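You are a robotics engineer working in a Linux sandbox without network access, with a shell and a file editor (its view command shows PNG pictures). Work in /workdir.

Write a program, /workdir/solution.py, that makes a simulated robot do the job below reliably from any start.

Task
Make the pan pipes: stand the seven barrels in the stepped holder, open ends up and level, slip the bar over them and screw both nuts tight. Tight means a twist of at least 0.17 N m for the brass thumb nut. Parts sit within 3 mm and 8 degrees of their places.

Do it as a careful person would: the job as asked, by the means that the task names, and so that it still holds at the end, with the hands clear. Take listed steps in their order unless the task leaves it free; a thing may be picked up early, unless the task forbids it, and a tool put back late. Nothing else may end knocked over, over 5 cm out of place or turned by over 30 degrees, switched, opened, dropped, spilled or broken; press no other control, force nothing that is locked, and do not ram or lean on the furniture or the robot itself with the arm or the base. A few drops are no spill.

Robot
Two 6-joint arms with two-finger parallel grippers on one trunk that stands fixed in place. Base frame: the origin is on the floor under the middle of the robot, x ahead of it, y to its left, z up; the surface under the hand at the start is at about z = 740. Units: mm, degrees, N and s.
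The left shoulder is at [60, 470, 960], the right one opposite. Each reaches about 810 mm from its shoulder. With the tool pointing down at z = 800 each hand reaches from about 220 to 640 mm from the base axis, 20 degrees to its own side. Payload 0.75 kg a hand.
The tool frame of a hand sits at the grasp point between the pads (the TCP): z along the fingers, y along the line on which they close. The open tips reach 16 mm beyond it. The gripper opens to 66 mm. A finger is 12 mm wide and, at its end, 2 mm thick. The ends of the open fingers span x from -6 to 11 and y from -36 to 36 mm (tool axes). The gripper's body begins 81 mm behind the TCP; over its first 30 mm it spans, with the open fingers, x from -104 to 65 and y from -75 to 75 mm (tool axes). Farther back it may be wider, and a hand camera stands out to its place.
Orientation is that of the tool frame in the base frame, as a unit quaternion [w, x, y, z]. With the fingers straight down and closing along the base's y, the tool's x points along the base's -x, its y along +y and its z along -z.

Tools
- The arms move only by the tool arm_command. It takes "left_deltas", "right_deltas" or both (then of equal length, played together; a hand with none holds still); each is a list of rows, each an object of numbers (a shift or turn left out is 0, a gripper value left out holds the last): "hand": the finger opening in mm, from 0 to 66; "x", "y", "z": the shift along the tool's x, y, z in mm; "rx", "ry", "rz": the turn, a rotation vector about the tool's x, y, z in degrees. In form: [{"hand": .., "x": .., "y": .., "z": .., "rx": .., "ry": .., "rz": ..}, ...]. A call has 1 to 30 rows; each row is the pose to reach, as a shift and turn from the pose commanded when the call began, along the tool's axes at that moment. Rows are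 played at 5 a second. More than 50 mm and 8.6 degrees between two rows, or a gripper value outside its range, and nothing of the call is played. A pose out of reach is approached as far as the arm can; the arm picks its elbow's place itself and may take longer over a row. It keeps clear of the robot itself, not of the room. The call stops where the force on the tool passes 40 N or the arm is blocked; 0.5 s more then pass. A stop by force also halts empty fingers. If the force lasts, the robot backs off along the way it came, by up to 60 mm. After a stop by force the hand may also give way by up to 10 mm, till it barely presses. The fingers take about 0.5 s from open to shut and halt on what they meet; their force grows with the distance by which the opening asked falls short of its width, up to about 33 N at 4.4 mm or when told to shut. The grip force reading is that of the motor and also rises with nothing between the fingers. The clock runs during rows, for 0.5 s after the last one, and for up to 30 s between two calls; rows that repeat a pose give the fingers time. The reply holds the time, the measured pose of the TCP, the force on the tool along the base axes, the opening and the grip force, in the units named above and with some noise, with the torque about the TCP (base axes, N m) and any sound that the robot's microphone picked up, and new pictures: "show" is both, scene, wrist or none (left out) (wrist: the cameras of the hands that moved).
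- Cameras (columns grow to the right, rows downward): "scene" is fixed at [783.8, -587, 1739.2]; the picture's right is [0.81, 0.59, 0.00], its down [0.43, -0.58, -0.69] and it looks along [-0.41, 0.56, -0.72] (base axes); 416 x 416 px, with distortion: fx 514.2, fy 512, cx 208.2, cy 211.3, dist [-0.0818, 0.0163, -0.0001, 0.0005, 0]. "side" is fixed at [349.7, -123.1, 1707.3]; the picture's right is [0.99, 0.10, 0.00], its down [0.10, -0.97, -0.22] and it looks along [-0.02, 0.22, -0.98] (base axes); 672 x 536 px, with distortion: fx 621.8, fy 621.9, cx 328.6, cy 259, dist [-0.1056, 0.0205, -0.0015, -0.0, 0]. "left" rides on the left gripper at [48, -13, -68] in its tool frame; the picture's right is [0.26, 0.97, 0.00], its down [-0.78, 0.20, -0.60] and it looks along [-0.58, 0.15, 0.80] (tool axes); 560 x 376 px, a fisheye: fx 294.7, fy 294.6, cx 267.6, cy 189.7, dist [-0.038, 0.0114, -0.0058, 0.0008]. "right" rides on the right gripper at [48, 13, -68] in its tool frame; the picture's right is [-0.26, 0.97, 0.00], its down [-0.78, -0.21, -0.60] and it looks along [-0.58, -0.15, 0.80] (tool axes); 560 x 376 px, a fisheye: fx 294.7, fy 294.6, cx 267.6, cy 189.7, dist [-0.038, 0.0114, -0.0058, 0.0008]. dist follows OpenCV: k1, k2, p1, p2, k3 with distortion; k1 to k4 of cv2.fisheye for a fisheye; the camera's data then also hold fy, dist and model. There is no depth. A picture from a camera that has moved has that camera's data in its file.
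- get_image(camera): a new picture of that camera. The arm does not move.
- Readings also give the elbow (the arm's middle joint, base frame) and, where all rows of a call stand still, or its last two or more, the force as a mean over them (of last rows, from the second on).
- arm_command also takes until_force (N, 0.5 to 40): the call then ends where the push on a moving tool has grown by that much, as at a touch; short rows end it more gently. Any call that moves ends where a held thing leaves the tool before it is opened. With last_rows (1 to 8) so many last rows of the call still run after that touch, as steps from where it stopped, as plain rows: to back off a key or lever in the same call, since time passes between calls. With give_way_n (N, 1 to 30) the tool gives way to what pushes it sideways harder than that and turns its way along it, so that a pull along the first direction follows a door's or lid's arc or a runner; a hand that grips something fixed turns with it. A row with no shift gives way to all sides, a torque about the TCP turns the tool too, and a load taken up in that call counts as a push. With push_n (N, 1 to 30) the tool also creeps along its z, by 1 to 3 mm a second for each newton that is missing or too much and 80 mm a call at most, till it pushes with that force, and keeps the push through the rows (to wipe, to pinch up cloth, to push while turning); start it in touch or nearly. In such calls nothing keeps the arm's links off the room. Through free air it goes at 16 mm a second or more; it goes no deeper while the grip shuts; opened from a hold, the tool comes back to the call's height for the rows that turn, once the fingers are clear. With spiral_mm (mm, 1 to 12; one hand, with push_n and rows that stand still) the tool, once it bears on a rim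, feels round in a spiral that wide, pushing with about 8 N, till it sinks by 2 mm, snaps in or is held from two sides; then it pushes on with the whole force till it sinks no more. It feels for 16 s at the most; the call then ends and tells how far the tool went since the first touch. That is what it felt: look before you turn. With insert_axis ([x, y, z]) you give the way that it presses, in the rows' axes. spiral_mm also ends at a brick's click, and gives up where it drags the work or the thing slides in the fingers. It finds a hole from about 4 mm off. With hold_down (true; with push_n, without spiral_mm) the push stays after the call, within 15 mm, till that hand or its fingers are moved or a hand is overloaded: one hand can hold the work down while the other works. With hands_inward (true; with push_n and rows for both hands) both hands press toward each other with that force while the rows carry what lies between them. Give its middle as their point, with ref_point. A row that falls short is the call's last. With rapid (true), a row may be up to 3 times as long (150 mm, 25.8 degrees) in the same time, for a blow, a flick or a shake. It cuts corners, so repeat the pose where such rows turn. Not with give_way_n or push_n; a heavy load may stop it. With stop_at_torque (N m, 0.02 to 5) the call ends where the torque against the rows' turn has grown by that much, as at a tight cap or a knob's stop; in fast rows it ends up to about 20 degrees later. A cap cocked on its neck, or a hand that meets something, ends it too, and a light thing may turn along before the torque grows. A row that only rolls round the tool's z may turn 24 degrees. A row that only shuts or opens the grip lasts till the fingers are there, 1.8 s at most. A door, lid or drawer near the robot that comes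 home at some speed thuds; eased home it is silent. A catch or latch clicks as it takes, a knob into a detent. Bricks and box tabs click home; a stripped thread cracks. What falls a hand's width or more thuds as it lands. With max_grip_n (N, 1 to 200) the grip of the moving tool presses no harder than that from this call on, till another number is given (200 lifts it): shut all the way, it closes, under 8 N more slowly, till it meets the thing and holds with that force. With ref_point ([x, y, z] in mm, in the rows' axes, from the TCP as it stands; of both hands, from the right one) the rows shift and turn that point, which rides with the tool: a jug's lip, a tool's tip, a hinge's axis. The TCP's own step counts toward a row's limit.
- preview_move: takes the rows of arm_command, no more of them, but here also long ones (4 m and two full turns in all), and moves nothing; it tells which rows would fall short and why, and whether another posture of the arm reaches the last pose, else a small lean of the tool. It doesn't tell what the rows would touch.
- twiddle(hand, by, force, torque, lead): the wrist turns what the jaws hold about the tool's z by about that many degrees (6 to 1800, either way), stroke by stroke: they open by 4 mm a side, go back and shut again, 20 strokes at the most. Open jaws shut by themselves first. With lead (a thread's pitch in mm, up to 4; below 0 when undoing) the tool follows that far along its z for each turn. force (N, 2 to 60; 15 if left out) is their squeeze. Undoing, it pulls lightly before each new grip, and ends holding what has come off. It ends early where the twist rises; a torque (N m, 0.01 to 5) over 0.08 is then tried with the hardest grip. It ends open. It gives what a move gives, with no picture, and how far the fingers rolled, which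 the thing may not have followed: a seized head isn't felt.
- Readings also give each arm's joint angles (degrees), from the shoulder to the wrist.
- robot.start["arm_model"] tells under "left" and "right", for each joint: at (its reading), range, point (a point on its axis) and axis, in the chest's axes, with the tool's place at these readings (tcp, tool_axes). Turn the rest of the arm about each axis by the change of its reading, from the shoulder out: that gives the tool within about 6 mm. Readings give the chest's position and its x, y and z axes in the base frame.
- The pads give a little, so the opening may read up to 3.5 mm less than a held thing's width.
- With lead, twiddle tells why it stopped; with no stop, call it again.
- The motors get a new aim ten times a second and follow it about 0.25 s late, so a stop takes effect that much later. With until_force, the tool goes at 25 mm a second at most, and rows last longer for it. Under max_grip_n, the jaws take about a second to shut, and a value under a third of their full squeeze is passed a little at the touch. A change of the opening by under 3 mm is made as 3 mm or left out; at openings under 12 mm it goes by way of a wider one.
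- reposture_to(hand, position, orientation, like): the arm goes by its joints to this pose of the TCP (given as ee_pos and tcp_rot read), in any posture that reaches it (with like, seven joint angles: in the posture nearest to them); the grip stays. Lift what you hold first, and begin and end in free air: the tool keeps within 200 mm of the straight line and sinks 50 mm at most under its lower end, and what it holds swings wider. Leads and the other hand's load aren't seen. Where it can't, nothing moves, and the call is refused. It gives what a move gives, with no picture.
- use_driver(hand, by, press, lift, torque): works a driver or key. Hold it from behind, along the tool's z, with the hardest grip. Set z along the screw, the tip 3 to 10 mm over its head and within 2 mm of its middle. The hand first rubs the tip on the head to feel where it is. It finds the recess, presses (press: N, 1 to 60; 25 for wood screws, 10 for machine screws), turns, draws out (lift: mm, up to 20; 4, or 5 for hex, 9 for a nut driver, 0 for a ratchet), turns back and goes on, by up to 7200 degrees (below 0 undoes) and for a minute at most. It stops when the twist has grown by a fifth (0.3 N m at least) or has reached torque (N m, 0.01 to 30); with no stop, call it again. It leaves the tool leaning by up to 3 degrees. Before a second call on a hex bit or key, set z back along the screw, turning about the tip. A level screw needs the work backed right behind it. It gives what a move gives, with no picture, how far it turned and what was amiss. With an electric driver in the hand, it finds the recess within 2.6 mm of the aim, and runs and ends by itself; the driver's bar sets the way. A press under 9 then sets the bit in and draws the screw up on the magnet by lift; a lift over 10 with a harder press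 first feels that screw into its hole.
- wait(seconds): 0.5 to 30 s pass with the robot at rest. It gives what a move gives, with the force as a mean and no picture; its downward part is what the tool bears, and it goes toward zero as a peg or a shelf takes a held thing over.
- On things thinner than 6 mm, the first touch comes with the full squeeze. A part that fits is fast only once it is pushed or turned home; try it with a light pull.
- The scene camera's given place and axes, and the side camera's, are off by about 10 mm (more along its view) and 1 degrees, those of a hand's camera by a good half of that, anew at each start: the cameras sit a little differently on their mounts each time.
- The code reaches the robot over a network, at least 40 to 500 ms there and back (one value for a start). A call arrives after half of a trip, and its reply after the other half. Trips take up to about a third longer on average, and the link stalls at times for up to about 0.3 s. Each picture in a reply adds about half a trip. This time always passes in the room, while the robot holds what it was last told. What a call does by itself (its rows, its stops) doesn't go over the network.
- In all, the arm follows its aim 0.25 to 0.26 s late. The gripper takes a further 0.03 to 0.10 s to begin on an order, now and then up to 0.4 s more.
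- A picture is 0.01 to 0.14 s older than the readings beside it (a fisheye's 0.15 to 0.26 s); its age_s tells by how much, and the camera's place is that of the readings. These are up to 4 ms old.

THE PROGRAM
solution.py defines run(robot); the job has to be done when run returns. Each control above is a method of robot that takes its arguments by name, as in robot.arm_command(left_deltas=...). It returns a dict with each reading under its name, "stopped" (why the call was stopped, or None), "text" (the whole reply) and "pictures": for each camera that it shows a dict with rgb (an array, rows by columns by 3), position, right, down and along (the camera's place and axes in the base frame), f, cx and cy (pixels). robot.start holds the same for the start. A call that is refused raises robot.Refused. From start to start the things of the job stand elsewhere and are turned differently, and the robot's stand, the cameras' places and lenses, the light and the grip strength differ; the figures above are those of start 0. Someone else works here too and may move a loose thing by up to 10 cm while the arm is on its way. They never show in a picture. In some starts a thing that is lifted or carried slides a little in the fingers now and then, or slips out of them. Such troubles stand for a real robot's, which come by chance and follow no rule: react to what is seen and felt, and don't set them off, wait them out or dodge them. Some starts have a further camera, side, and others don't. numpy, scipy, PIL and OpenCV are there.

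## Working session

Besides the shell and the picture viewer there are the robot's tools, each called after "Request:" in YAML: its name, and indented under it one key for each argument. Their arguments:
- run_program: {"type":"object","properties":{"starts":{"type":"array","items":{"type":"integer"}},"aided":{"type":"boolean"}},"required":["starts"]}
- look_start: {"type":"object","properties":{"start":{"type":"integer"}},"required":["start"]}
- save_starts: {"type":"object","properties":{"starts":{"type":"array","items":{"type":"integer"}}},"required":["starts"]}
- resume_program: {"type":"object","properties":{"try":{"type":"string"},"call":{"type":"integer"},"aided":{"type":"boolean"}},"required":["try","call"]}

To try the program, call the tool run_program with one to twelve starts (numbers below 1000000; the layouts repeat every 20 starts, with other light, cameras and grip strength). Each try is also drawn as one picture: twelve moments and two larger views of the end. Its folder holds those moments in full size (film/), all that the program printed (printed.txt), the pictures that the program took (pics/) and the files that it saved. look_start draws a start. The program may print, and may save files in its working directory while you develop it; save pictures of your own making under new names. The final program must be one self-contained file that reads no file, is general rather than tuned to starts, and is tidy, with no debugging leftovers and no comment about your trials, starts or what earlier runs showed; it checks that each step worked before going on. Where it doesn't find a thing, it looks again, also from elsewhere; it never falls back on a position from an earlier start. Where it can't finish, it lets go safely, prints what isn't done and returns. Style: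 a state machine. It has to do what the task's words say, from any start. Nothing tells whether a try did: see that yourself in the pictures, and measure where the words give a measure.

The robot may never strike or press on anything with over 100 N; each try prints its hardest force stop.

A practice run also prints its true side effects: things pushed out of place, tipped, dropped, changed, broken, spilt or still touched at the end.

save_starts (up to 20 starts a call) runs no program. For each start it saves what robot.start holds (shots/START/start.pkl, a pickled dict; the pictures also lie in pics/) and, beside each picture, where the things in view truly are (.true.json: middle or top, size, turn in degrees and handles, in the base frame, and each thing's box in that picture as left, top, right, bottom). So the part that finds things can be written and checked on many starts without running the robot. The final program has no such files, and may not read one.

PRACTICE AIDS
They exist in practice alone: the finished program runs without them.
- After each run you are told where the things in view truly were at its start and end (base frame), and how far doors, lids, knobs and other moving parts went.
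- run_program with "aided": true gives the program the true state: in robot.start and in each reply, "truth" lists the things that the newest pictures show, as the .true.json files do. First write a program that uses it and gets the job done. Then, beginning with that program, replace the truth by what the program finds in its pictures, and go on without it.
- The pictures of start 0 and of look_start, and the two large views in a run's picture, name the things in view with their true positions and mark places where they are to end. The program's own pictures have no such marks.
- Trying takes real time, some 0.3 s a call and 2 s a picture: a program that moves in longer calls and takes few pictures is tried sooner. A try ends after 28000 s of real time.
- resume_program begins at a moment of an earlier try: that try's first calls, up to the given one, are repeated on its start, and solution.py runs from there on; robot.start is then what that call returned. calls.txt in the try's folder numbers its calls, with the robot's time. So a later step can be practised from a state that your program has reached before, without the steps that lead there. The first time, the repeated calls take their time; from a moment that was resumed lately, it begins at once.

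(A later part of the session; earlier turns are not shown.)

```bash
cd /workdir && cat src/geo.py src/kin.py src/track.py src/kit.py
```

```text
import collections
import itertools
import math

import cv2
import numpy as np
from scipy.spatial.transform import Rotation

DEG = math.pi / 180
UP = np.array([0, 0, 1.0])


# ---------------------------------------------------------------- geometry

def unit(v):
    v = np.asarray(v, float)
    return v / np.maximum(np.linalg.norm(v, axis=-1, keepdims=True), 1e-12)


def rot(vector):
    return Rotation.from_rotvec(vector).as_matrix()


def rotvec(matrix):
    return Rotation.from_matrix(matrix).as_rotvec()


def frame(turn=None, place=(0, 0, 0)):
    pose = np.eye(4)
    pose[:3, 3] = place
    if turn is not None:
        pose[:3, :3] = turn
    return pose


def shifted(x=0.0, y=0.0, z=0.0):
    return frame(None, (x, y, z))


def yawed(angle, place=(0, 0, 0)):
    return frame(rot([0, 0, angle]), place)


def squared_up(axes, place):
    u, _, vt = np.linalg.svd(np.array(axes, float).T)
    return frame(u @ vt, place)


def inv(pose):
    return frame(pose[:3, :3].T, -pose[:3, :3].T @ pose[:3, 3])


def apply(pose, points):
    return np.asarray(points, float) @ pose[:3, :3].T + pose[:3, 3]


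def twist(step):
    return frame(rot(step[3:]), step[:3])


def adjoint(pose):
    turn = pose[:3, :3]
    return np.block([[turn, np.cross(pose[:3, 3], turn.T).T], [0 * turn, turn]])


def difference(a, b):
    """Shift and turn that lead from pose a to pose b, in the axes that both are given in."""
    return np.r_[b[:3, 3] - a[:3, 3], rotvec(b[:3, :3] @ a[:3, :3].T)]


def line(a, b, pace, turn=3 * DEG):
    """Evenly spaced poses from a (left out) to b."""
    way = difference(a, b)
    count = max(1, math.ceil(np.linalg.norm(way[:3]) / pace), math.ceil(np.linalg.norm(way[3:]) / turn))
    return [frame(rot(way[3:] * k / count) @ a[:3, :3], a[:3, 3] + way[:3] * k / count) for k in range(1, count + 1)]


def angle_between(a, b):
    return math.acos(np.clip(unit(a) @ unit(b), -1, 1))


def tilt_of(pose):
    return math.acos(np.clip(pose[2, 2], -1, 1))


def sample(image, pixels):
    if not pixels.size:
        return np.zeros(pixels.shape[:-1] + image.shape[2:])
    flat = pixels.reshape(len(pixels), -1, 2).astype(np.float32)
    values = cv2.remap(image, flat[..., 0], flat[..., 1], cv2.INTER_LINEAR, borderMode=cv2.BORDER_REPLICATE)
    return values.reshape(pixels.shape[:-1] + image.shape[2:])


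class View:
    """One picture with its lens."""

    def __init__(self, picture):
        self.rgb = np.asarray(picture['rgb'], np.float32)
        self.focus = np.array([picture['f'], picture.get('fy', picture['f'])])
        self.centre = np.array([picture['cx'], picture['cy']])
        self.k = np.array(picture.get('dist', [0] * 5), float)
        self.fisheye = picture.get('model') == 'fisheye'
        self.given = squared_up([picture['right'], picture['down'], picture['along']], picture['position'])

    def bend(self, s):
        return 1 + s * (self.k[0] + s * (self.k[1] + s * (self.k[2] + s * self.k[3])))

    def project(self, p):
        if self.fisheye:
            r = np.maximum(np.hypot(p[..., 0], p[..., 1]), 1e-9)
            angle = np.arctan2(r, p[..., 2])
            return p[..., :2] * (angle * self.bend(angle ** 2) / r)[..., None] * self.focus + self.centre
        k, x, y = self.k, p[..., 0] / p[..., 2], p[..., 1] / p[..., 2]
        s = x * x + y * y
        g = 1 + s * (k[0] + s * (k[1] + s * k[4]))
        bent = [x * g + 2 * k[2] * x * y + k[3] * (s + 2 * x * x), y * g + k[2] * (s + 2 * y * y) + 2 * k[3] * x * y]
        return np.stack(bent, -1) * self.focus + self.centre

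    def rays(self, pixels):
        q = (np.asarray(pixels, float) - self.centre) / self.focus
        if self.fisheye:
            angle = r = np.maximum(np.linalg.norm(q, axis=-1), 1e-9)
            for _ in range(6):
                angle = r / self.bend(angle ** 2)
            return np.concatenate([q * (np.sin(angle) / r)[..., None], np.cos(angle)[..., None]], -1)
        p = np.concatenate([q, np.ones(q.shape[:-1] + (1,))], -1)
        for _ in range(6):
            p[..., :2] += q - (self.project(p) - self.centre) / self.focus
        return unit(p)

    def glare(self, pixels):
        return sample(self.rgb, pixels)[..., :2].min(-1) > 243

    def sees(self, p):
        pixels, size = self.project(p), np.array(self.rgb.shape[1::-1])
        inside = (pixels > 5).all(-1) & (pixels < size - 6).all(-1)
        return inside & (p[..., 2] > 5) & (unit(p)[..., 2] > (.56 if self.fisheye else .7))


class Chain:
    """Kinematics of one arm in the base frame."""

    def __init__(self, model, chest):
        self.used = [i for i, axis in enumerate(model['axis']) if np.linalg.norm(axis) > .5]
        self.zero = np.radians(model['at'])[self.used]
        self.limits = np.radians(model['range'])[self.used]
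        self.axes = unit(np.array(model['axis'])[self.used])
        self.points = np.array(model['point'])[self.used] + chest
        self.tool = squared_up(model['tool_axes'], np.array(model['tcp']) + chest)
        self.shoulder, self.wrist = self.points[1], apply(inv(self.tool), self.points[4])
        upper = self.points[2] - self.shoulder
        self.upper, self.fore = np.linalg.norm(upper), np.linalg.norm(self.points[4] - self.points[2])
        self.crook = math.atan2(upper @ np.cross(self.axes[1], UP), upper[2]) - self.zero[1]

    def forward(self, q):
        """The tool's pose and its Jacobian."""
        turn, place, axes, points = np.eye(3), np.zeros(3), [], []
        for step, axis, point in zip(rot(self.axes * (q - self.zero)[:, None]), self.axes, self.points):
            axes.append(turn @ axis)
            points.append(turn @ point + place)
            turn = turn @ step
            place = points[-1] - turn @ point
        pose = frame(turn, place) @ self.tool
        return pose, np.vstack([np.cross(axes, pose[:3, 3] - points).T, np.transpose(axes)])

    def backward(self, goals):
        """Joint angles for many tool poses, elbow up. The arm is straight for those that are too far."""
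        way = goals[:, :3, :3] @ self.wrist + goals[:, :3, 3] - self.shoulder
        a, b, c = self.upper, self.fore, np.linalg.norm(way, axis=1)
        swing = np.arctan2(way[:, 1], way[:, 0])
        lift = np.arccos(way[:, 2] / c) - np.arccos(np.clip((a * a + c * c - b * b) / (2 * a * c), -1, 1))
        bend = np.arccos(np.clip((c * c - a * a - b * b) / (2 * a * b), -1, 1))
        m = Rotation.from_euler('ZY', np.c_[swing, lift + bend]).inv().as_matrix() @ goals[:, :3, :3]
        sign = np.sign(self.axes[0, 2])
        return np.c_[sign * swing, lift - self.crook, bend + self.crook, sign * np.arctan2(m[:, 1, 2], m[:, 0, 2]),
                     np.arccos(np.clip(m[:, 2, 2], -1, 1)), sign * np.arctan2(m[:, 2, 1], -m[:, 2, 0])]

    def solve(self, goal):
        q = self.backward(goal[None])[0]
        for _ in range(2):
            pose, jacobian = self.forward(q)
            q = q + np.clip(np.linalg.lstsq(jacobian, difference(pose, goal), rcond=None)[0], -.02, .02)
        return q


# ---------------------------------------------------------------- finding modelled edges in pictures

PAINT = {'table': (188, 188, 153), 'board': (86, 115, 128), 'ply': (157, 154, 117), 'block': (128, 110, 79),
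         'bar': (137, 114, 88), 'hole': (38, 34, 22), 'steel': (150, 155, 160), 'label': (205, 215, 212),
         'finger': (42, 46, 44), 'glare': (255, 255, 215), 'brass': (150, 135, 48), 'pink': (165, 110, 134),
         'purple': (100, 72, 140), 'blue': (58, 86, 148), 'green': (59, 128, 71), 'yellow': (160, 148, 44),
         'orange': (165, 105, 39), 'red': (138, 60, 46)}
PAINTS = list(PAINT)
SHADES = np.log(np.array(list(PAINT.values()), float) + 8)
GLOSSY = PAINTS.index('pink')


class Solid:
    """A convex piece: a prism given by the corners of its two ends, or a cylinder along z."""

    def __init__(self, paint, corners=None, centre=None, radius=0, half=0, traced=True):
        self.paint, self.traced = PAINTS.index(paint), traced
        self.round = corners is None
        if self.round:
            self.centre, self.radius, self.half = np.array(centre, float), radius, half
            self.reach = math.hypot(radius, half)
            turns = np.arange(16) * math.pi / 8
            self.corners = self.centre + [(radius * math.cos(a), radius * math.sin(a), z)
                                          for z in (-half, half) for a in turns]
            return
        self.corners = np.array(corners, float)
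        self.centre = self.corners.mean(0)
        self.reach = np.linalg.norm(self.corners - self.centre, axis=1).max()
        n = len(self.corners) // 2
        ring = [(i, (i + 1) % n) for i in range(n)]
        self.links = np.array(ring + [(a + n, b + n) for a, b in ring] + [(i, i + n) for i in range(n)])
        a, b, c = self.corners[np.array([(0, 1, 2), (n, n + 1, n + 2)] + [(i, j, j + n) for i, j in ring]).T]
        normals = unit(np.cross(b - a, c - a))
        self.normals = normals * np.sign(((a - self.centre) * normals).sum(1))[:, None]
        self.offsets = (a * self.normals).sum(1)

    def hit(self, eye, rays):
        """Distance at which each ray enters the solid; inf where it misses."""
        if self.round:
            o = eye - self.centre
            a = np.maximum((rays[:, :2] ** 2).sum(1), 1e-12)
            b = rays[:, :2] @ o[:2]
            disc = b * b - a * (o[:2] @ o[:2] - self.radius ** 2)
            root = np.sqrt(np.maximum(disc, 0))
            caps = (np.array([-self.half, self.half]) - o[2]) / (rays[:, 2:] + 1e-12)
            near = np.maximum((-b - root) / a, caps.min(1))
            far = np.where(disc > 0, np.minimum((-b + root) / a, caps.max(1)), -np.inf)
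        else:
            slope = rays @ self.normals.T + 1e-12
            at = (self.offsets - self.normals @ eye) / slope
            near, far = np.where(slope < 0, at, -np.inf).max(1), np.where(slope > 0, at, np.inf).min(1)
        return np.where((near < far) & (near > 0), near, np.inf)

    def outline(self, eye, pitch):
        """Points and directions along the edges, about pitch radians apart as seen from eye.

        The sheen of a glossy tube blurs its flanks inward, so these points are numbered in opposite pairs.
        """
        step = max(pitch * np.linalg.norm(self.centre - eye), .5)
        points, tangents, pairs, ends = [], [], [], []
        if self.round:
            n = max(12, int(4 * math.pi * self.radius / step))
            turns = (np.arange(n) + .5) * 2 * math.pi / n
            ring = np.stack([np.cos(turns), np.sin(turns), 0 * turns], 1)
            for z in [self.half] if self.half < .1 else [self.half, -self.half]:
                points.append(self.centre + ring * self.radius + [0, 0, z])
                tangents.append(np.cross(UP, ring))
                pairs.append(np.zeros(n, int))
            o = eye - self.centre
            if math.hypot(o[0], o[1]) > self.radius * 1.05 and self.half >= .1:
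                for side in (-1, 1):
                    a = math.atan2(o[1], o[0]) + side * math.acos(self.radius / math.hypot(o[0], o[1]))
                    p = self.centre + self.radius * np.array([math.cos(a), math.sin(a), 0])
                    ends.append((p - UP * self.half, p + UP * self.half))
        else:
            ends = self.corners[self.links]
        for a, b in ends:
            n = max(1, min(48, int(np.linalg.norm(b - a) / step + 1e-6)))
            points.append(a + ((np.arange(n) + .5) / n)[:, None] * (b - a))
            tangents.append(np.tile(unit(b - a), (n, 1)))
            pairs.append(np.arange(1, n + 1) * (self.paint >= GLOSSY))
        return np.vstack(points), np.vstack(tangents), np.concatenate(pairs)


def box(paint, xs, ys, zs, traced=True):
    ring = [(xs[0], ys[0]), (xs[1], ys[0]), (xs[1], ys[1]), (xs[0], ys[1])]
    return Solid(paint, [(x, y, z) for z in zs for x, y in ring], traced=traced)


def cylinder(paint, x, y, zs, radius, traced=True):
    return Solid(paint, centre=(x, y, (zs[0] + zs[1]) / 2), radius=radius, half=(zs[1] - zs[0]) / 2, traced=traced)


def opening(x, y, z, radius, traced=True):
    return cylinder('hole', x, y, (z - .03, z + .03), radius, traced)


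def cast(parts, rays):
    """Depth, paint and part index of the first thing on each camera ray. A part is (pose in the camera, solids)."""
    depth, paint, owner = np.full(len(rays), np.inf), np.zeros(len(rays), int), np.full(len(rays), -1)
    for index, (pose, solids) in enumerate(parts):
        eye, local = inv(pose)[:3, 3], rays @ pose[:3, :3]
        for solid in solids:
            way = solid.centre - eye
            gap = way @ way - solid.reach ** 2
            near = np.flatnonzero(local @ way > math.sqrt(gap)) if gap > 0 else np.arange(len(rays))
            if len(near):
                at = solid.hit(eye, local[near])
                first = at < depth[near]
                near = near[first]
                depth[near], paint[near], owner[near] = at[first], solid.paint, index
    return depth, paint, owner


class Edges:
    """Visible edge points of some parts, with the colour step to be expected across each."""

    def __init__(self, view, parts, wanted, pitch):
        found = [(np.zeros((0, 3)), np.zeros((0, 3)), np.zeros(0, int), np.zeros(0, int))]
        for index in wanted:
            pose, solids = parts[index]
            for solid in solids:
                if solid.traced:
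                    p, t, pair = solid.outline(inv(pose)[:3, 3], pitch)
                    found.append((apply(pose, p), t @ pose[:3, :3].T, np.full(len(p), index),
                                  np.where(pair, pair + 50 * index, 0)))
        self.point, tangent, self.owner, self.pair = (np.concatenate(a) for a in zip(*found))
        self.pixel = view.project(self.point)
        self.normal = unit(view.project(self.point + tangent * .1) - self.pixel)[:, ::-1] * [1, -1]
        self.keep(view.sees(self.point))
        self.keep(cast(parts, unit(self.point))[0] > np.linalg.norm(self.point, axis=1) - 1.5)
        across = self.pixel[:, None] + self.normal[:, None] * np.array([-3, -.6, .6, 3])[:, None]
        _, paint, owner = (a.reshape(-1, 4) for a in cast(parts, view.rays(across.reshape(-1, 2))))
        glaring = view.glare(self.pixel[:, None] + self.normal[:, None] * np.array([-4, -4, 4, 4])[:, None])
        paint[glaring & (paint == PAINTS.index('brass'))] = PAINTS.index('glare')
        self.paints = paint[:, 1:3]
        stark = np.isin(self.paints, [PAINTS.index(name) for name in ('hole', 'finger', 'glare')]).any(1) & (self.pair == 0)
        step = SHADES[paint[:, 1]] - SHADES[paint[:, 2]]
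        self.weights = unit(step - np.where(stark, 0, .85 + .15 * (self.pair > 0))[:, None] * step.mean(1)[:, None])
        self.contrast = (step * self.weights).sum(1)
        outer, outer_owner = paint[:, [0, 3]], owner[:, [0, 3]]
        rim = (outer == PAINTS.index('hole')) & (outer_owner == owner[:, 1:3]) & (self.paints >= GLOSSY)
        clean = ((outer == self.paints) | rim).all(1)
        own = (owner[:, 1:3] == self.owner[:, None]).any(1)
        self.keep(clean & own & (self.contrast > .2) & (paint != PAINTS.index('steel')).all(1))
        self.keep((self.pair == 0) | (np.bincount(self.pair, minlength=1)[self.pair] == 2))

    def keep(self, which):
        for name, values in vars(self).items():
            setattr(self, name, values[which])

    def paired(self, values):
        """These values, with those of each pair of points replaced by their mean."""
        sums = np.zeros((self.pair.max() + 1,) + values.shape[1:])
        np.add.at(sums, self.pair, values)
        return np.where((self.pair > 0).reshape((-1,) + (1,) * (values.ndim - 1)), sums[self.pair] / 2, values)

    def search(self, view, reach):
        """Offset along each normal of the matching step within about reach pixels, and whether there is one."""
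        soft = self.pair > 0
        reach = reach + 1.5 * soft
        steps = np.arange(-math.ceil(reach.max()) - 4, math.ceil(reach.max()) + 4.01, .5)
        lines = self.pixel[:, None] + self.normal[:, None] * steps[:, None]
        side = self.normal[:, None, ::-1] * [1.3, -1.3]
        colours = sum(sample(view.rgb, lines + k * side) for k in (-1, 0, 1)) / 3
        shade = (np.log(colours + 8) * self.weights[:, None]).sum(2)
        drop = np.where(soft[:, None], shade[:, 3:-13] - shade[:, 13:-3], shade[:, 5:-11] - shade[:, 11:-5])
        drop /= self.contrast[:, None]
        rows, away = np.arange(len(drop)), abs(steps[8:-8]) / reach[:, None]
        best = (np.minimum(drop, 1 + .1 * drop) * np.exp(-.35 * away ** 2) * (away <= 1)).argmax(1)
        found = (drop[rows, best] > .25) & (abs(steps[best + 8]) < reach - .5)
        near = colours[rows[:, None], best[:, None] + np.arange(17)]
        change = near[:, 2:4].sum(1) - near[:, -4:-2].sum(1)
        mix = (near * (change - soft[:, None] * change.mean(1, keepdims=True))[:, None]).sum(2)
        slope = (mix[:, :-2] - mix[:, 2:]) * (abs(np.arange(-7, 8)) <= 5 + 2 * soft[:, None])
        slope = np.maximum(slope - .4 * slope.max(1, keepdims=True), 0) + 1e-9
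        offset = steps[best + 8] + slope @ np.arange(-3.5, 3.6, .5) / slope.sum(1)
        return self.paired(offset), self.paired(found * 1.0) == 1

    def slopes(self, view):
        """How each point's offset along its normal changes with a shift and turn in the camera's frame."""
        moved = view.project(self.point[:, None] + np.eye(3) * .01) - self.pixel[:, None]
        slopes = (moved * self.normal[:, None]).sum(2) / .01
        return self.paired(np.hstack([slopes, np.cross(self.point, slopes)]))

    def best_of(self, view, steps):
        """Of some shifts and turns in the camera's frame, the one that lays the edges best on the picture."""
        shade, scores = cv2.GaussianBlur(np.log(view.rgb + 8), (0, 0), 2), []
        for some in np.array_split(steps, len(steps) // 400 + 1):
            pixels = view.project(self.point @ rot(some[:, 3:]).transpose(0, 2, 1) + some[:, None, :3])
            drop = sample(shade, pixels - self.normal * 4) - sample(shade, pixels + self.normal * 4)
            scores.append(np.clip((drop * self.weights).sum(2) / self.contrast, -.6, .6).mean(1))
        return steps[np.concatenate(scores).argmax()]


TABLE_Z = 740.0
BOARD_TOP, BOARD_HALF = 11.0, (110, 260)
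BARRELS = {'pink': (58.3, 60, -220), 'purple': (65.4, 0, 190), 'blue': (73.4, -60, 130), 'green': (82.4, 60, 220),
           'yellow': (87.3, 60, -160), 'orange': (98.0, 0, -190), 'red': (110.0, 60, 160)}
BARREL_RADIUS, SOCKET_TOP = 6.0, 29.0
HOLDER_AT, BAR_AT = (45, 0, 0), (-50, -20, 19)
HOLE_PITCH, STEP_PLUS_LENGTH, POST_TOP, STUD_TOP, STUD_Y = 17.0, 155.7, 102.0, 122.0, 88.0
HOLE_DEPTH, NUTS = 26.7, {'left nut': STUD_Y, 'right nut': -STUD_Y}
BAR_THICK, NUT_HEIGHT, NUT_COLLAR, NUT_RADIUS = 8.0, 14.0, 4.0, 12.0


def hole_mouth(name):
    return np.array([0, (list(BARRELS).index(name) - 3) * HOLE_PITCH, STEP_PLUS_LENGTH - BARRELS[name][0]])


def board_solids():
    (x, y), top = BOARD_HALF, BOARD_TOP
    solids = [box('board', (-x, x), (-y, y), (top - .5, top)),
              box('table', (.1 - x, x - .1), (.1 - y, y - .1), (0, top - .5), False),
              box('label', (-105.3, -90.9), (-55, 55), (top, top + .2)),
              box('block', (19.6, 70.4), (-11.8, 11.8), (top, 36))]
    for s in (-1, 1):
        solids += [box('block', (19.6, 70.4), (s * 70.7, s * 112.4), (top, 36)),
                   box('block', (-69.8, -30.2), (s * 70 - 23.7, s * 70 - 16.3), (top, 19))]
    return solids + [box('block', (x - 13.4, x + 13.4), (y - 13.4, y + 13.4), (top, SOCKET_TOP))
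                     for _, x, y in BARRELS.values()]


def holder_solids():
    solids = []
    for s in (-1, 1):
        solids += [box('ply', (-13, 13), (s * 59.6, s * 99.9), (BOARD_TOP, POST_TOP)),
                   cylinder('steel', 0, s * STUD_Y, (POST_TOP, STUD_TOP), 3, False)]
    for name in BARRELS:
        _, y, z = hole_mouth(name)
        solids += [box('ply', (-13, 13), (y - HOLE_PITCH / 2, y + HOLE_PITCH / 2), (BOARD_TOP, z)), opening(0, y, z, 6.2)]
    return solids


def bar_solids():
    solids = []
    for s in (-1, 1):
        solids += [box('bar', (-13.8, 13.8), (s * 60.2, s * 99.8), (0, BAR_THICK)),
                   box('bar', (s * 7.5, s * 13.8), (-60.2, 60.2), (0, BAR_THICK)),
                   opening(0, s * STUD_Y, BAR_THICK, 3.6)]
    return solids


def barrel_solids(name):
    length = BARRELS[name][0]
    return [cylinder(name, 0, 0, (0, length), BARREL_RADIUS - .1), opening(0, 0, length, 4.7, False)]


def nut_solids():
    """The flanks mirror their surroundings, so only the top face and its hole are traced."""
    return [cylinder('brass', 0, 0, (NUT_HEIGHT - .1, NUT_HEIGHT), NUT_RADIUS), opening(0, 0, NUT_HEIGHT, 3.3),
            cylinder('steel', 0, 0, (NUT_COLLAR, NUT_HEIGHT - .1), NUT_RADIUS - .1, False),
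            cylinder('steel', 0, 0, (0, NUT_COLLAR), 6.5, False), opening(0, 0, 0, 3.3, False)]


def finger_solids(width):
    """The fingertips, and unpainted blocks that hide what lies behind the knuckles."""
    rings = {15.4: ((-1.4, -.06), (8.6, -.06), (8.6, 1.55), (-1.4, 1.55)),
             -25: ((-16, 4.07), (10.8, 4.07), (16.2, 20.5), (-16, 20.5))}
    solids = []
    for s in (-1, 1):
        solids += [Solid('finger', [(x, s * (width / 2 + y), z) for z, ring in rings.items() for x, y in ring]),
                   box('steel', (-30, 22), (s * (width / 2 + 16), s * (width / 2 + 50)), (-22, -75), False),
                   box('steel', (-30, 12), (s * (width / 2 + 3), s * (width / 2 + 24)), (-23, -75), False)]
    return solids


def board_guesses(view):
    """The two likeliest poses of the board in the base frame, from its blue outline in one picture."""
    cell, centre, half = 8.0, np.array([420.0, 50.0]), 75
    grid = np.stack(np.meshgrid(*[np.arange(-half, half + 1) * cell] * 2), -1)
    shade = cv2.GaussianBlur(np.log(view.rgb + 8), (0, 0), 1)
    blue = shade[..., 2] - shade[..., 0]
    x, y = np.meshgrid(np.arange(-18, 19) * cell, np.arange(-37, 38) * cell)
    outside = np.maximum(abs(x) - BOARD_HALF[0], abs(y) - BOARD_HALF[1])
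    inner, outer = (outside < -6) & (outside > -30), (outside > 6) & (outside < 30)
    pattern = (inner / inner.sum() - outer / outer.sum()).astype(np.float32)
    best = (-np.inf,)
    for angle in np.radians(np.arange(-90, 90, 3)):
        plane = yawed(angle, [*centre, TABLE_Z + BOARD_TOP])
        points = apply(inv(view.given) @ plane, np.dstack([grid, 0 * grid[..., 0]]))
        seen = view.sees(points)
        values = sample(blue, view.project(points))
        if seen.sum() < 200:
            continue
        flat = np.clip(values - np.percentile(values[seen], 15) - .3, -.25, .25) * seen
        _, score, _, (i, j) = cv2.minMaxLoc(cv2.matchTemplate(flat.astype(np.float32), pattern, cv2.TM_CCORR))
        if score > best[0]:
            best = (score, plane @ frame(None, [*grid[j + 37, i + 18], -BOARD_TOP]))
    return [best[1], best[1] @ yawed(math.pi)] if len(best) > 1 else []
```

```bash
cd /workdir && cat src/world.py src/blob.py src/plan.py
```

```text
# ---------------------------------------------------------------- what is known, and how well

def spread(shift, turn):
    """Standard errors of a pose: shifts in mm and turns in degrees, each one number or three."""
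    return np.r_[np.ones(3) * shift, np.ones(3) * turn * DEG]


def grid(*axes):
    return np.array(list(itertools.product(*axes)), float)


class Node:
    """An uncertain pose (in the board's frame, or the tool frame of the arm that carries it) or six joint offsets."""

    def __init__(self, slot, pose, solids=(), arm=None):
        self.slot, self.pose, self.solids, self.arm, self.known = slot, pose, solids, arm, True


class World:
    """One Kalman filter over the board, the parts, the arms' joint offsets and the hand cameras' mounts."""

    def __init__(self):
        self.nodes, self.cov, self.parts = [], np.zeros((0, 0)), {}
        self.site = self.add(shifted(z=TABLE_Z), spread(0, 0))
        self.site.known = False
        self.add_part('board', np.eye(4), board_solids(), spread(0, 0))
        self.add_part('holder', shifted(*HOLDER_AT), holder_solids(), spread((1, 1, .1), (.1, .1, .5)))
        self.add_part('bar', shifted(*BAR_AT), bar_solids(), spread((2, 2, .1), (.1, .1, 1)))
        for name, (_, x, y) in BARRELS.items():
            self.add_part(name, shifted(x, y, BOARD_TOP), barrel_solids(name), spread((.5, .5, .1), 1))
        for name, y in NUTS.items():
            self.add_part(name, shifted(0, 2.5 * y, BOARD_TOP), nut_solids(), spread(0, 0))
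            self.parts[name].known = False

    def add(self, pose, errors, solids=(), arm=None):
        node = Node(slice(len(self.cov), len(self.cov) + 6), pose, solids, arm)
        self.nodes.append(node)
        self.cov = np.pad(self.cov, (0, 6))
        self.loosen(node, errors)
        return node

    def add_part(self, name, pose, solids, errors):
        self.parts[name] = self.add(pose, errors, solids)

    def loosen(self, node, errors, about=None):
        """Allow for further errors, in the node's own axes or about another frame given like its pose."""
        lever = np.eye(6) if about is None else adjoint(inv(node.pose) @ about)
        self.cov[node.slot, node.slot] += lever * np.square(errors) @ lever.T

    def put(self, node, pose, errors, arm=None, about=None):
        """Forget all about a node and give it a new pose."""
        node.pose, node.arm, node.known = pose, arm, True
        self.cov[node.slot], self.cov[:, node.slot] = 0, 0
        self.loosen(node, errors, about)

    def pose_of(self, name):
        part = self.parts[name]
        return part.arm.tool() @ part.pose if part.arm else part.pose

    def save(self):
        return [node.pose for node in self.nodes], self.cov.copy()

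    def restore(self, state):
        for node, pose in zip(self.nodes, state[0]):
            node.pose = pose
        self.cov = state[1].copy()

    def scene(self, arm):
        """What this arm's camera has before it: names, poses in the camera with solids, and their Jacobians."""
        eye = inv(arm.mount.pose)
        pose, jacobian = arm.chain.forward(arm.q + arm.bias.pose)
        hand = eye @ inv(arm.slack.pose)
        site = hand @ inv(pose) @ self.site.pose
        carried, resting = np.zeros((2, 6, len(self.cov)))
        carried[:, arm.mount.slot] = resting[:, arm.mount.slot] = -np.eye(6)
        resting[:, arm.slack.slot], resting[:, self.site.slot] = -adjoint(eye), adjoint(site)
        resting[:, arm.bias.slot] = -adjoint(hand @ frame(pose[:3, :3].T)) @ jacobian
        names, parts, jacobians = ['fingers'], [(eye, finger_solids(arm.width))], [carried]
        for name, part in self.parts.items():
            if part.known and part.arm in (arm, None):
                names.append(name)
                parts.append(((eye if part.arm else site) @ part.pose, part.solids))
                jacobians.append((carried if part.arm else resting).copy())
                jacobians[-1][:, part.slot] = adjoint(parts[-1][0])
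        return names, parts, np.array(jacobians)

    def edges(self, arm, view, wanted, pitch=.016):
        names, parts, jacobians = self.scene(arm)
        edges = Edges(view, parts, [i for i, name in enumerate(names) if name in wanted], pitch)
        return names, edges, jacobians

    def shift(self, step):
        for node in self.nodes:
            node.pose = node.pose + step[node.slot] if node.pose.ndim == 1 else node.pose @ twist(step[node.slot])

    def snap(self, arm, view, wanted, steps):
        """A coarse start for fit: take the best of some steps of the named parts in the camera's frame."""
        names, edges, jacobians = self.edges(arm, view, wanted, .025)
        if len(edges.point) > 10:
            h = jacobians[names.index(wanted[0])]
            gain = self.cov @ h.T @ np.linalg.inv(h @ self.cov @ h.T + np.diag(spread(.2, .05) ** 2))
            self.shift(gain @ edges.best_of(view, steps))

    def fit(self, arm, view, wanted, rounds=3):
        """Draw the named parts' edges onto the picture. Tells for each how many there are and what share matches."""
        moved, size = np.zeros(len(self.cov)), np.eye(len(self.cov))
        for remaining in range(rounds, -1, -1):
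            names, edges, jacobians = self.edges(arm, view, wanted)
            if len(edges.point) < 10:
                return {}
            slopes = np.einsum('ni,nij->nj', edges.slopes(view), jacobians[edges.owner])
            doubt = np.sqrt(((slopes @ self.cov) * slopes).sum(1))
            reach = 3 + np.minimum(2.5 * doubt, 11) * (remaining / rounds) ** 2
            offset, found = edges.search(view, reach)
            step = 0 * moved
            for k in range(7):
                scale = np.maximum(reach * .6 * .7 ** k, reach * .2)
                weight = found / (1 + ((offset - slopes @ step) / scale) ** 2) ** 2 / .8 ** 2
                normal = size + self.cov @ slopes.T @ (slopes * weight[:, None])
                step = np.linalg.solve(normal, self.cov @ (slopes.T @ (weight * offset)) - moved)
            self.shift(step)
            moved += step
        self.cov = np.linalg.solve(normal, self.cov)
        self.cov = (self.cov + self.cov.T) / 2
        good = found & (abs(offset - slopes @ step) < 1)
        return {names[i]: (np.sum(edges.owner == i), good[edges.owner == i].mean()) for i in set(edges.owner)}

    def observe(self, arm, view, wanted, rounds=3):
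        """Learn from a hand picture.

        Returns the parts that it confirms, and the number of edge points of each that it refutes and leaves out.
        """
        self.put(arm.slack, np.eye(4), spread(.5, .1))
        self.loosen(self.site, spread((.2, .2, 0), (0, 0, .04)))
        self.loosen(arm.bias, .03 * DEG + .002 * abs(arm.q - arm.q_seen))
        arm.q_seen = arm.q
        for name in wanted:
            if name not in ('fingers', 'board'):
                part = self.parts[name]
                if part.arm:
                    self.loosen(part, spread((.1, .03, .3), (.1, .5, .1)), shifted(3, 0, 10))
                else:
                    self.loosen(part, spread((.2, .2, .05), .05))
        before, refuted = self.save(), collections.Counter()
        while True:
            marks = self.fit(arm, view, set(wanted) - set(refuted), rounds)
            poor = {name: count for name, (count, share) in marks.items() if count >= 12 and share < .5}
            if not poor:
                return {name for name, (count, _) in marks.items() if count >= 12}, refuted
            self.restore(before)
            refuted.update(poor)


# ---------------------------------------------------------------- finding a loose part by its colour

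TONE_AXES = unit([[1, -1, 0], [1, 1, -2], [1, 1, 1]])
TONES = SHADES @ TONE_AXES.T


def misfit(hues, paint, palest, deepest):
    """From 0 to 1: how far each hue is from the paint's, within this range of its saturation."""
    strength = np.clip((hues * paint).sum(-1) / (paint ** 2).sum(-1), palest, deepest)
    return np.clip(np.linalg.norm(hues - paint * strength[:, None], axis=1) / .13 - .25, 0, 1)


class Sight:
    """A hand picture, its camera's pose, the known things before it, and the part that is sought."""

    def __init__(self, view, camera, parts, piece):
        self.view, self.camera, self.parts, self.piece = view, camera, parts, piece

    def shows(self, points):
        points = apply(inv(self.camera), points)
        distances = np.linalg.norm(points, axis=1)
        return self.view.sees(points) & (distances < 420) & (cast(self.parts, unit(points))[0] > distances)

    def patch(self, middle, spare=14):
        point = apply(inv(self.camera), middle)
        half = 1.15 * self.view.focus[0] * math.atan((self.piece.radius + spare) / np.linalg.norm(point))
        return Patch(self, self.view.project(point) - half, (2 * half, 2 * half), half / (28 if self.piece.small else 50))

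    def spots(self):
        """Places where enough of the part's paint shows."""
        patch, spots = Patch(self, np.zeros(2), self.view.rgb.shape[1::-1], 2), []
        mask = (patch.evidence > .4).reshape(patch.pixels.shape[:2]).astype(np.uint8)
        mask = cv2.morphologyEx(cv2.morphologyEx(mask, cv2.MORPH_OPEN, np.ones((2, 2))), cv2.MORPH_CLOSE, np.ones((5, 5)))
        count, labels = cv2.connectedComponents(mask)
        for label in range(1, count):
            inside = labels.ravel() == label
            ray = self.camera[:3, :3] @ unit(patch.rays[inside].mean(0))
            if ray[2] < -.3:
                distance = min(np.median(patch.depth[inside]), -self.camera[2, 3] / ray[2]) + 8 / ray[2]
                if inside.sum() * (2 * distance / self.view.focus[0]) ** 2 > 8 * self.piece.radius:
                    spots.append(self.camera[:3, 3] + ray * distance)
        return spots


class Patch:
    """Some pixels of a sight, and how far each speaks for the part's paint rather than for the known things there."""

    def __init__(self, sight, corner, size, stride):
        view, self.camera, self.solids = sight.view, sight.camera, sight.piece.solids
        self.pixels = corner + np.stack(np.meshgrid(*[np.arange(0, n, stride) for n in size]), -1)
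        self.rays = view.rays(self.pixels.reshape(-1, 2))
        self.depth, behind, _ = cast(sight.parts, self.rays)
        tones = np.log(sample(cv2.GaussianBlur(view.rgb, (0, 0), .8), self.pixels).reshape(-1, 3) + 8) @ TONE_AXES.T
        hue, expected, own = tones[:, :2], TONES[behind, :2], TONES[self.solids[0].paint, :2]
        plain = np.linalg.norm(hue - expected, axis=1) < .1
        if plain.sum() > 100:
            hue = hue - np.median((hue - expected)[plain], 0)
        palest = np.interp(tones[:, 2], (9, 9.25), (.52, .3))
        against, toward = misfit(hue, expected, .7, 1.3), misfit(hue, own, palest, 1.8)
        self.usable = view.sees(self.rays * 100) & ~np.isin(behind, [PAINTS.index('steel'), PAINTS.index('finger')])
        self.usable &= ~view.glare(self.pixels).ravel()
        self.evidence = (against - toward) * self.usable
        sure = self.evidence > .5
        self.dark = np.clip(2 * (np.median(tones[sure, 2]) - tones[:, 2]) - 1.5, -1, 1) if sure.any() else 0 * sure

    def score(self, pose):
        """The shares of the patch that speak for this pose, that the part would cover, and that fit its dark holes."""
        depth, paint, _ = cast([(inv(self.camera) @ pose, self.solids)], self.rays)
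        shown = (depth < self.depth + 3) & self.usable
        hole = shown & (paint == PAINTS.index('hole'))
        return np.array([self.evidence[shown].sum(), shown.sum(), self.dark[hole].sum()]) / len(shown)


def climb(score, pose, pivot, moves, size):
    """Improve a pose by ever smaller tries of some shifts and turns about the point pivot of its own frame."""
    best = score(pose)
    while size > .25:
        start = best
        for move in np.vstack([moves, -moves]) * size:
            about = frame(None, apply(pose, pivot))
            trial = about @ twist(move) @ inv(about) @ pose
            value = score(trial)
            if value > best:
                best, pose = value, trial
        if best == start:
            size /= 2
    return best, pose


def meeting_point(eyes, points):
    """The point nearest to the lines from these eyes through these points."""
    across = [np.eye(3) - .99 * np.outer(ray, ray) for ray in unit(np.subtract(points, eyes))]
    return np.linalg.solve(sum(across), sum(a @ point for a, point in zip(across, points)))


def resting_pose(sights, spot, terrain, berths):
    """The pose at rest, maybe one of the berths, that explains these sights best; None if no pose does."""
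    piece = sights[0].piece
    patches = [sight.patch(spot) for sight in sights]

    def gap(pose):
        corners = apply(pose, piece.corners)
        return (corners[:, 2] - terrain.under(corners)).min()

    def score(pose, supported=False):
        evidence, cover, holes = sum(patch.score(pose) for patch in patches)
        return evidence + holes - (0 if supported else .02 * min(abs(gap(pose)), 8) * cover)

    moves = np.diag([1, 1, 1] + [1 / piece.radius] * 3)
    poses = [frame(turn, spot) @ shifted(*-piece.middle) for turn in piece.attitudes]
    fits = [(1.06 * score(pose, True), pose) for pose in berths]
    for pose in poses[:2] + sorted(poses[2:], key=score)[-5:]:
        fits.append(climb(score, pose, piece.middle, moves, 4))
        if abs(math.sin(2 * tilt_of(pose))) < .01:
            value, level = climb(score, shifted(z=-gap(pose)) @ pose, piece.middle, moves[[0, 1, 5]], 4)
            fits.append((1.06 * value, level))
    pose = max(fits, key=lambda fit: fit[0])[1]
    evidence, cover, _ = sum(patch.score(pose) for patch in patches)
    stray = sum(np.maximum(patch.evidence, 0).mean() for patch in patches) - evidence
    return pose if evidence > max(.4 * cover, .7 * stray) and gap(pose) < 15 else None


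# ---------------------------------------------------------------- choosing hand poses

SAFE_Z = 146.0
MARGINS = (1, 4, 8)
PAD = np.array([3.6, 0, 12.5])
BASE_SLAB = box('steel', (-200, 185), (-700, 700), (740, 845))
ROLLS = np.array([yawed(angle) for angle in np.radians(np.arange(0, 360, 15))])


def hand_pose(place, azimuth, tilt=0.0):
    """Fingers down, the camera on the side away from azimuth; with tilt they point toward azimuth."""
    return yawed(azimuth, place) @ frame(rot([0, -tilt, 0]) @ np.diag([-1.0, 1, -1]))


def hand_outline(width):
    """Points on the hand in the tool frame, each with the index of the margin that it keeps."""
    groups = [grid((-22, 2, 26), np.linspace(-76, 76, 9), (-79, -101), [2]),
              grid((-45, -65, -85, -104), (-22, 0, 22), [-98], [2]), grid([-116], (-22, 0, 22), [-120], [2]),
              grid((-35, 0, 35), (-35, 0, 35), np.arange(-120, -240, -28), [2])]
    groups += [grid([x], (-25, 0, 25), [z], [2]) for x, z in ((42, -62), (56, -66), (66, -82), (65, -108))]
    for z in (15.4, 10, 4, -3, -11, -20, -30, -42, -55, -68):
        low, high, inner, outer = (np.interp(-z, (-15.4, 25, 50), ends) for ends in
                                   ((-1.4, -16, -25), (8.6, 16.2, 28), (0, 4, 4), (1.6, 20.5, 25)))
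        ys = np.outer((-1, 1), width / 2 + np.array([inner, outer])).ravel()
        groups.append(grid(np.linspace(low, high, 4), ys, [z], [int(z < 0)]))
    points = np.vstack(groups)
    return points[:, :3], points[:, 3].astype(int)


def along_axis(axis, place):
    """A frame with this z axis and a level y axis."""
    side = unit(np.cross(UP, axis)) if abs(axis[2]) < .99999 else np.array([0, 1.0, 0])
    return frame(np.stack([np.cross(side, axis), side, axis], 1), place)


class Piece:
    """How a part is held and where it belongs. A grip is a tool pose in the part's frame, with a cost."""

    def __init__(self, solids, seat, lead_in, width, grips, homes, drops=(0,), symmetric=True, steepest=90):
        self.solids, self.seat, self.lead_in, self.width, self.symmetric = solids, seat, lead_in, width, symmetric
        self.grips, self.grip_costs = (np.array(column) for column in zip(*grips))
        self.homes, self.drops, self.steepest = homes, drops, steepest
        self.rolls = ROLLS if symmetric else ROLLS[:1]
        self.corners = np.vstack([solid.corners for solid in solids])
        self.middle = (self.corners.min(0) + self.corners.max(0)) / 2
        self.radius = np.linalg.norm(self.corners - self.middle, axis=1).max()
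        self.opening, self.parted, self.small = width + 16, width + 8, bool(self.radius < 20)
        headings = range(0, 360, 15) if symmetric else range(-90, 90, 10)
        angles = [(0, 0), (0, 180 * symmetric)] + list(itertools.product(headings, (45, 90, 135) if symmetric else (0, 90)))
        self.attitudes = Rotation.from_euler('ZY', angles, degrees=True).as_matrix()

    def bottom(self, pose):
        return apply(pose, self.corners)[:, 2].min()

    def pinched(self, pose):
        """This pose in the tool frame as the pads set it right: square to them and midway between them."""
        on_axis = np.array([0, 0, apply(inv(pose), PAD)[2]])
        if self.symmetric:
            axis = unit(pose[:3, 2] * (1, 0, 1))
            turn = np.stack([np.cross((0, 1, 0), axis), (0, 1, 0), axis], 1)
        else:
            turn = rot(np.cross(pose[:3, 0], (0, np.sign(pose[1, 0]), 0))) @ pose[:3, :3]
        return frame(turn, apply(pose, on_axis) * (1, 0, 1)) @ shifted(*-on_axis)

    def resting(self, axis, place):
        """Its pose with this axis, its middle over place and its lowest point at that height."""
        pose = along_axis(axis, place) @ shifted(*-self.middle)
        return shifted(z=place[2] - self.bottom(pose)) @ pose


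def all_pieces():
    pieces = {}
    for name in reversed(BARRELS):
        length, x, y = BARRELS[name]
        grips = [(hand_pose((0, 0, length - below), 0, tilt * DEG) @ shifted(-PAD[0], 0, -8), cost)
                 for below, cost in ((12, 0), (6, .4)) for tilt in range(-130, 131, 10)]
        pieces[name] = Piece(barrel_solids(name), shifted(*hole_mouth(name) - UP * HOLE_DEPTH), HOLE_DEPTH, 12, grips,
                             [(shifted(x, y, BOARD_TOP), 'fit', SOCKET_TOP - BOARD_TOP)], (2, 9, 16))
    grips = [(hand_pose((0, 0, z), azimuth * DEG, tilt * DEG) @ shifted(*-PAD), cost)
             for z, cost in ((3.5, 0), (5.5, .2)) for azimuth in (-90, 90) for tilt in range(-35, 36, 5)]
    pieces['bar'] = Piece(bar_solids(), shifted(z=POST_TOP), STUD_TOP - POST_TOP, 27.6, grips, [(shifted(*BAR_AT), 'lay')], symmetric=False)
    grips = [(hand_pose((0, 0, z), 0, tilt * DEG) @ shifted(*-PAD), cost)
             for z, cost in ((5, 0), (7, .1), (9, .2)) for tilt in range(-180, 180, 10)]
    for name, y in NUTS.items():
        pieces[name] = Piece(nut_solids(), shifted(0, y, STUD_TOP - 6), 6, 23.7, grips, [], steepest=36)
    return pieces


PIECES = all_pieces()


class Terrain:
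    """The heights of all that stands about, in cells of a millimetre. give loosens the margins of a plan."""

    HALF = 700

    def __init__(self, world, without=None, give=0):
        self.give = give
        tops = [apply(inv(world.site.pose), BASE_SLAB.corners)]
        for name, part in world.parts.items():
            if part.known and not part.arm and name != without:
                tops += [apply(part.pose, solid.corners) for solid in part.solids]
        self.heights = np.zeros((2 * self.HALF, 2 * self.HALF), np.uint8)
        for corners in sorted(tops, key=lambda corners: corners[:, 2].max()):
            outline = cv2.convexHull(np.rint(corners[:, :2] + self.HALF).astype(np.int32))
            cv2.fillConvexPoly(self.heights, outline, round(corners[:, 2].max()))
        discs = [cv2.getStructuringElement(cv2.MORPH_ELLIPSE, (2 * m + 3, 2 * m + 3)) for m in MARGINS]
        self.padded = np.array([cv2.dilate(self.heights, disc) + m for disc, m in zip(discs, MARGINS)])

    def cells(self, points):
        cells = np.clip(np.rint(points[..., :2] + self.HALF).astype(int), 0, 2 * self.HALF - 1)
        return cells[..., 1], cells[..., 0]

    def under(self, points):
        return self.heights[self.cells(points)]

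    def clearance(self, tools, width):
        """For each tool pose, the hand's least height over the padded terrain and its lowest point."""
        points, margins = hand_outline(width)
        points = points @ tools[:, :3, :3].transpose(0, 2, 1) + tools[:, None, :3, 3]
        return (points[..., 2] - self.padded[(margins, *self.cells(points))]).min(1), points[..., 2].min(1)

    def rate(self, arm, tools, width, load_bottom=np.inf):
        """The cost of bringing the hand straight down to each of these poses; inf where that can't be done."""
        cost = arm.strain(tools, 2 * self.give)
        reached = np.isfinite(cost)
        tools = tools[reached]
        clearance, lowest = self.clearance(tools, width)
        raised = tools.copy()
        raised[:, 2, 3] += np.maximum(SAFE_Z - np.minimum(lowest, load_bottom), 0)
        leaning = (np.arccos(np.clip(-tools[:, 2, 2], -1, 1)) / (45 * DEG)) ** 2 + 10 * tools[:, 2, 1] ** 2
        cost[reached] += np.where(clearance < -self.give, np.inf, .5 * arm.strain(raised, 2 * self.give) + leaning)
        cost[reached] += np.maximum(-clearance, 0)
        return cost

    def free_spots(self, radius):
        """Level places on the board with this much room round them, spread out."""
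        room = cv2.distanceTransform((self.heights == BOARD_TOP).astype(np.uint8), cv2.DIST_L2, 5)
        places, spots = grid(range(-100, 101, 10), range(-250, 251, 10), [BOARD_TOP]), []
        for place in places[np.argsort(-room[self.cells(places)])]:
            if room[self.cells(place)] >= radius and all(np.linalg.norm(place - spot) > 70 for spot in spots):
                spots.append(place)
        return spots[:8]


class Berth:
    """A pose at which a part is taken or let go, and the cheapest way to have it there for each arm and grip.

    Its kind is take, lay (on a level place) or fit (into something, the last lead_in mm of the way).
    """

    def __init__(self, terrain, arms, piece, grips, pose, kind, lead_in=0):
        self.pose, self.lead_in, self.final = pose, lead_in, False
        if kind == 'fit':
            ways = [(shifted(z=drop) @ roll, drop / 25) for drop in piece.drops for roll in piece.rolls
                    if drop <= max(lead_in - 8, 0)]
        else:
            leans = (0, -14, 14) if kind == 'lay' and piece.small else (0,)
            ways = [(roll @ frame(rot([0, lean * DEG, 0]), piece.middle) @ shifted(*-piece.middle), abs(lean) / 20)
                    for lean in leans for roll in piece.rolls]
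        poses, extra = (np.array(column) for column in zip(*ways))
        poses = pose @ poses
        if kind == 'lay':
            poses[:, 2, 3] += [piece.bottom(pose) - piece.bottom(way) for way in poses]
        tools = (poses @ grips[:, None]).reshape(-1, 4, 4)
        width = piece.opening if kind == 'take' else piece.parted
        costs = np.array([terrain.rate(arm, tools, width, piece.bottom(pose)) for arm in arms])
        steepest = (piece.steepest if kind == 'fit' else 53) + 3 * terrain.give
        costs[:, -tools[:, 2, 2] < math.cos(steepest * DEG)] = np.inf
        costs = costs.reshape(len(arms), len(grips), len(ways)) + extra
        self.costs, self.ways = costs.min(2), (inv(pose) @ poses)[costs.argmin(2)]


def rests(terrain, piece):
    """Where and how a part may be set down for a new grip."""
    axes = [roll[:3, 0] for roll in ROLLS[::3]] + [UP] * piece.small if piece.symmetric else []
    poses = [piece.resting(axis, spot) for spot in terrain.free_spots(22) for axis in axes]
    return piece.homes + [(pose, 'lay') for pose in poses if (terrain.under(apply(pose, piece.corners)) == BOARD_TOP).all()]


def route(terrain, arms, piece, seat, start, holder=None):
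    """The first move on the cheapest way to the seat, by way of rests if need be.

    start is the part's pose: at rest, or in the tool frame of the arm holder. Returns the arm, its tool pose in the
    frame of start, the berth to go to and the part's pose in the berth's frame.
    """
    def berth(*place, grips=piece.grips):
        return Berth(terrain, arms, piece, grips, *place)

    if holder:
        grips, first = inv(start)[None], np.array([[0 if arm is holder else np.inf] for arm in arms])
    else:
        take = berth(start, 'take')
        grips, first = piece.grips, take.costs + piece.grip_costs
    places, to_go = [(seat, 'fit', piece.lead_in)], np.zeros(1)
    puts = [berth(*places[0], grips=grips)]
    if np.isinf(first + puts[0].costs + to_go).all():
        places += rests(terrain, piece)
        puts += [berth(*place, grips=grips) for place in places[1:]]
        takes = [berth(place[0], 'take').costs + piece.grip_costs for place in places[1:]]
        later = [berth(*place) for place in places] if holder else puts
        moves = np.array([[(costs + put.costs).min() + 10 for put in later] for costs in takes]).reshape(-1, len(places))
        to_go = np.r_[to_go, np.full(len(takes), 100 if holder else np.inf)]
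        for _ in range(3):
            to_go[1:] = np.minimum(to_go[1:], (moves + to_go).min(1))
    costs = np.array([first + put.costs + rest for put, rest in zip(puts, to_go)])
    if np.isinf(costs).all():
        raise Trouble('no grip takes it there')
    put, arm, grip = np.unravel_index(costs.argmin(), costs.shape)
    puts[put].final = put == 0
    return arms[arm], grips[grip] if holder else take.ways[arm, grip] @ grips[grip], puts[put], puts[put].ways[arm, grip]


def longest_stroke(terrain, arms, piece, seated):
    """The arm, the tilt and the falling azimuths of the longest clockwise turn that can be given to a nut."""
    azimuths, best = np.radians(np.arange(360, -360, -4)), (0, None, None, None)
    for arm, tilt in itertools.product(arms, np.radians([0, 8, -8, 14, -14, 20, -20, 26, -26, 32, -32])):
        tools = np.array([turning_pose(seated, azimuth, tilt) for azimuth in azimuths])
        free, roomy = (np.isfinite(terrain.rate(arm, tools, width)) for width in (piece.width, piece.parted))
        runs = np.cumsum(~free)
        for run in set(runs[roomy]):
            first, last = np.flatnonzero(roomy & (runs == run))[[0, -1]]
            worth = (last - first) / (1 + abs(tilt) / (20 * DEG))
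            if worth > best[0]:
                best = (worth, arm, tilt, azimuths[first:last + 1])
    if best[0] < 3:
        raise Trouble('no hand has room to turn it')
    return best[1:]


def turning_pose(place, azimuth, tilt):
    return hand_pose(place + 7 * UP + 4 * abs(math.sin(tilt)) * UP, azimuth, tilt) @ shifted(*-PAD)


def viewpoint(terrain, arms, target, scenery, avoid=(), floor=SAFE_Z):
    """The arm and the tool pose, no lower than floor, that show a point best, and not from the directions in avoid."""
    best = (np.inf, None, None)
    for arm in arms:
        tools = np.array([hand_pose((0, 0, 0), azimuth * DEG, tilt * DEG)
                          for azimuth in range(0, 360, 15) for tilt in (-30, -15, 0, 15, 30, 45)])
        sights = tools[:, :3, :3] @ unit(arm.mount.pose[:3, 2] + (0, 0, 1))
        eyes = tools[:, :3, :3] @ arm.mount.pose[:3, 3]
        distances = (floor - terrain.clearance(tools, 66)[1] + eyes[:, 2] - target[2]) / -sights[:, 2]
        distances = np.maximum(distances, 130)
        tools[:, :3, 3] = target - sights * distances[:, None] - eyes
        hidden = cast([(shifted(*-target) @ pose, solids) for pose, solids in scenery], -sights)[0]
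        costs = arm.strain(tools) + distances / 100 + 4 * np.isfinite(hidden) + 6 * (sights[:, 2] + .85) ** 2
        costs += abs(arm.postures(tools) - arm.q).sum(1) * .1
        for sight in avoid:
            costs += 3 * np.exp((sights @ sight - 1) / .15)
        if costs.min() < best[0]:
            best = (costs.min(), arm, tools[costs.argmin()])
    return best[1:]
```

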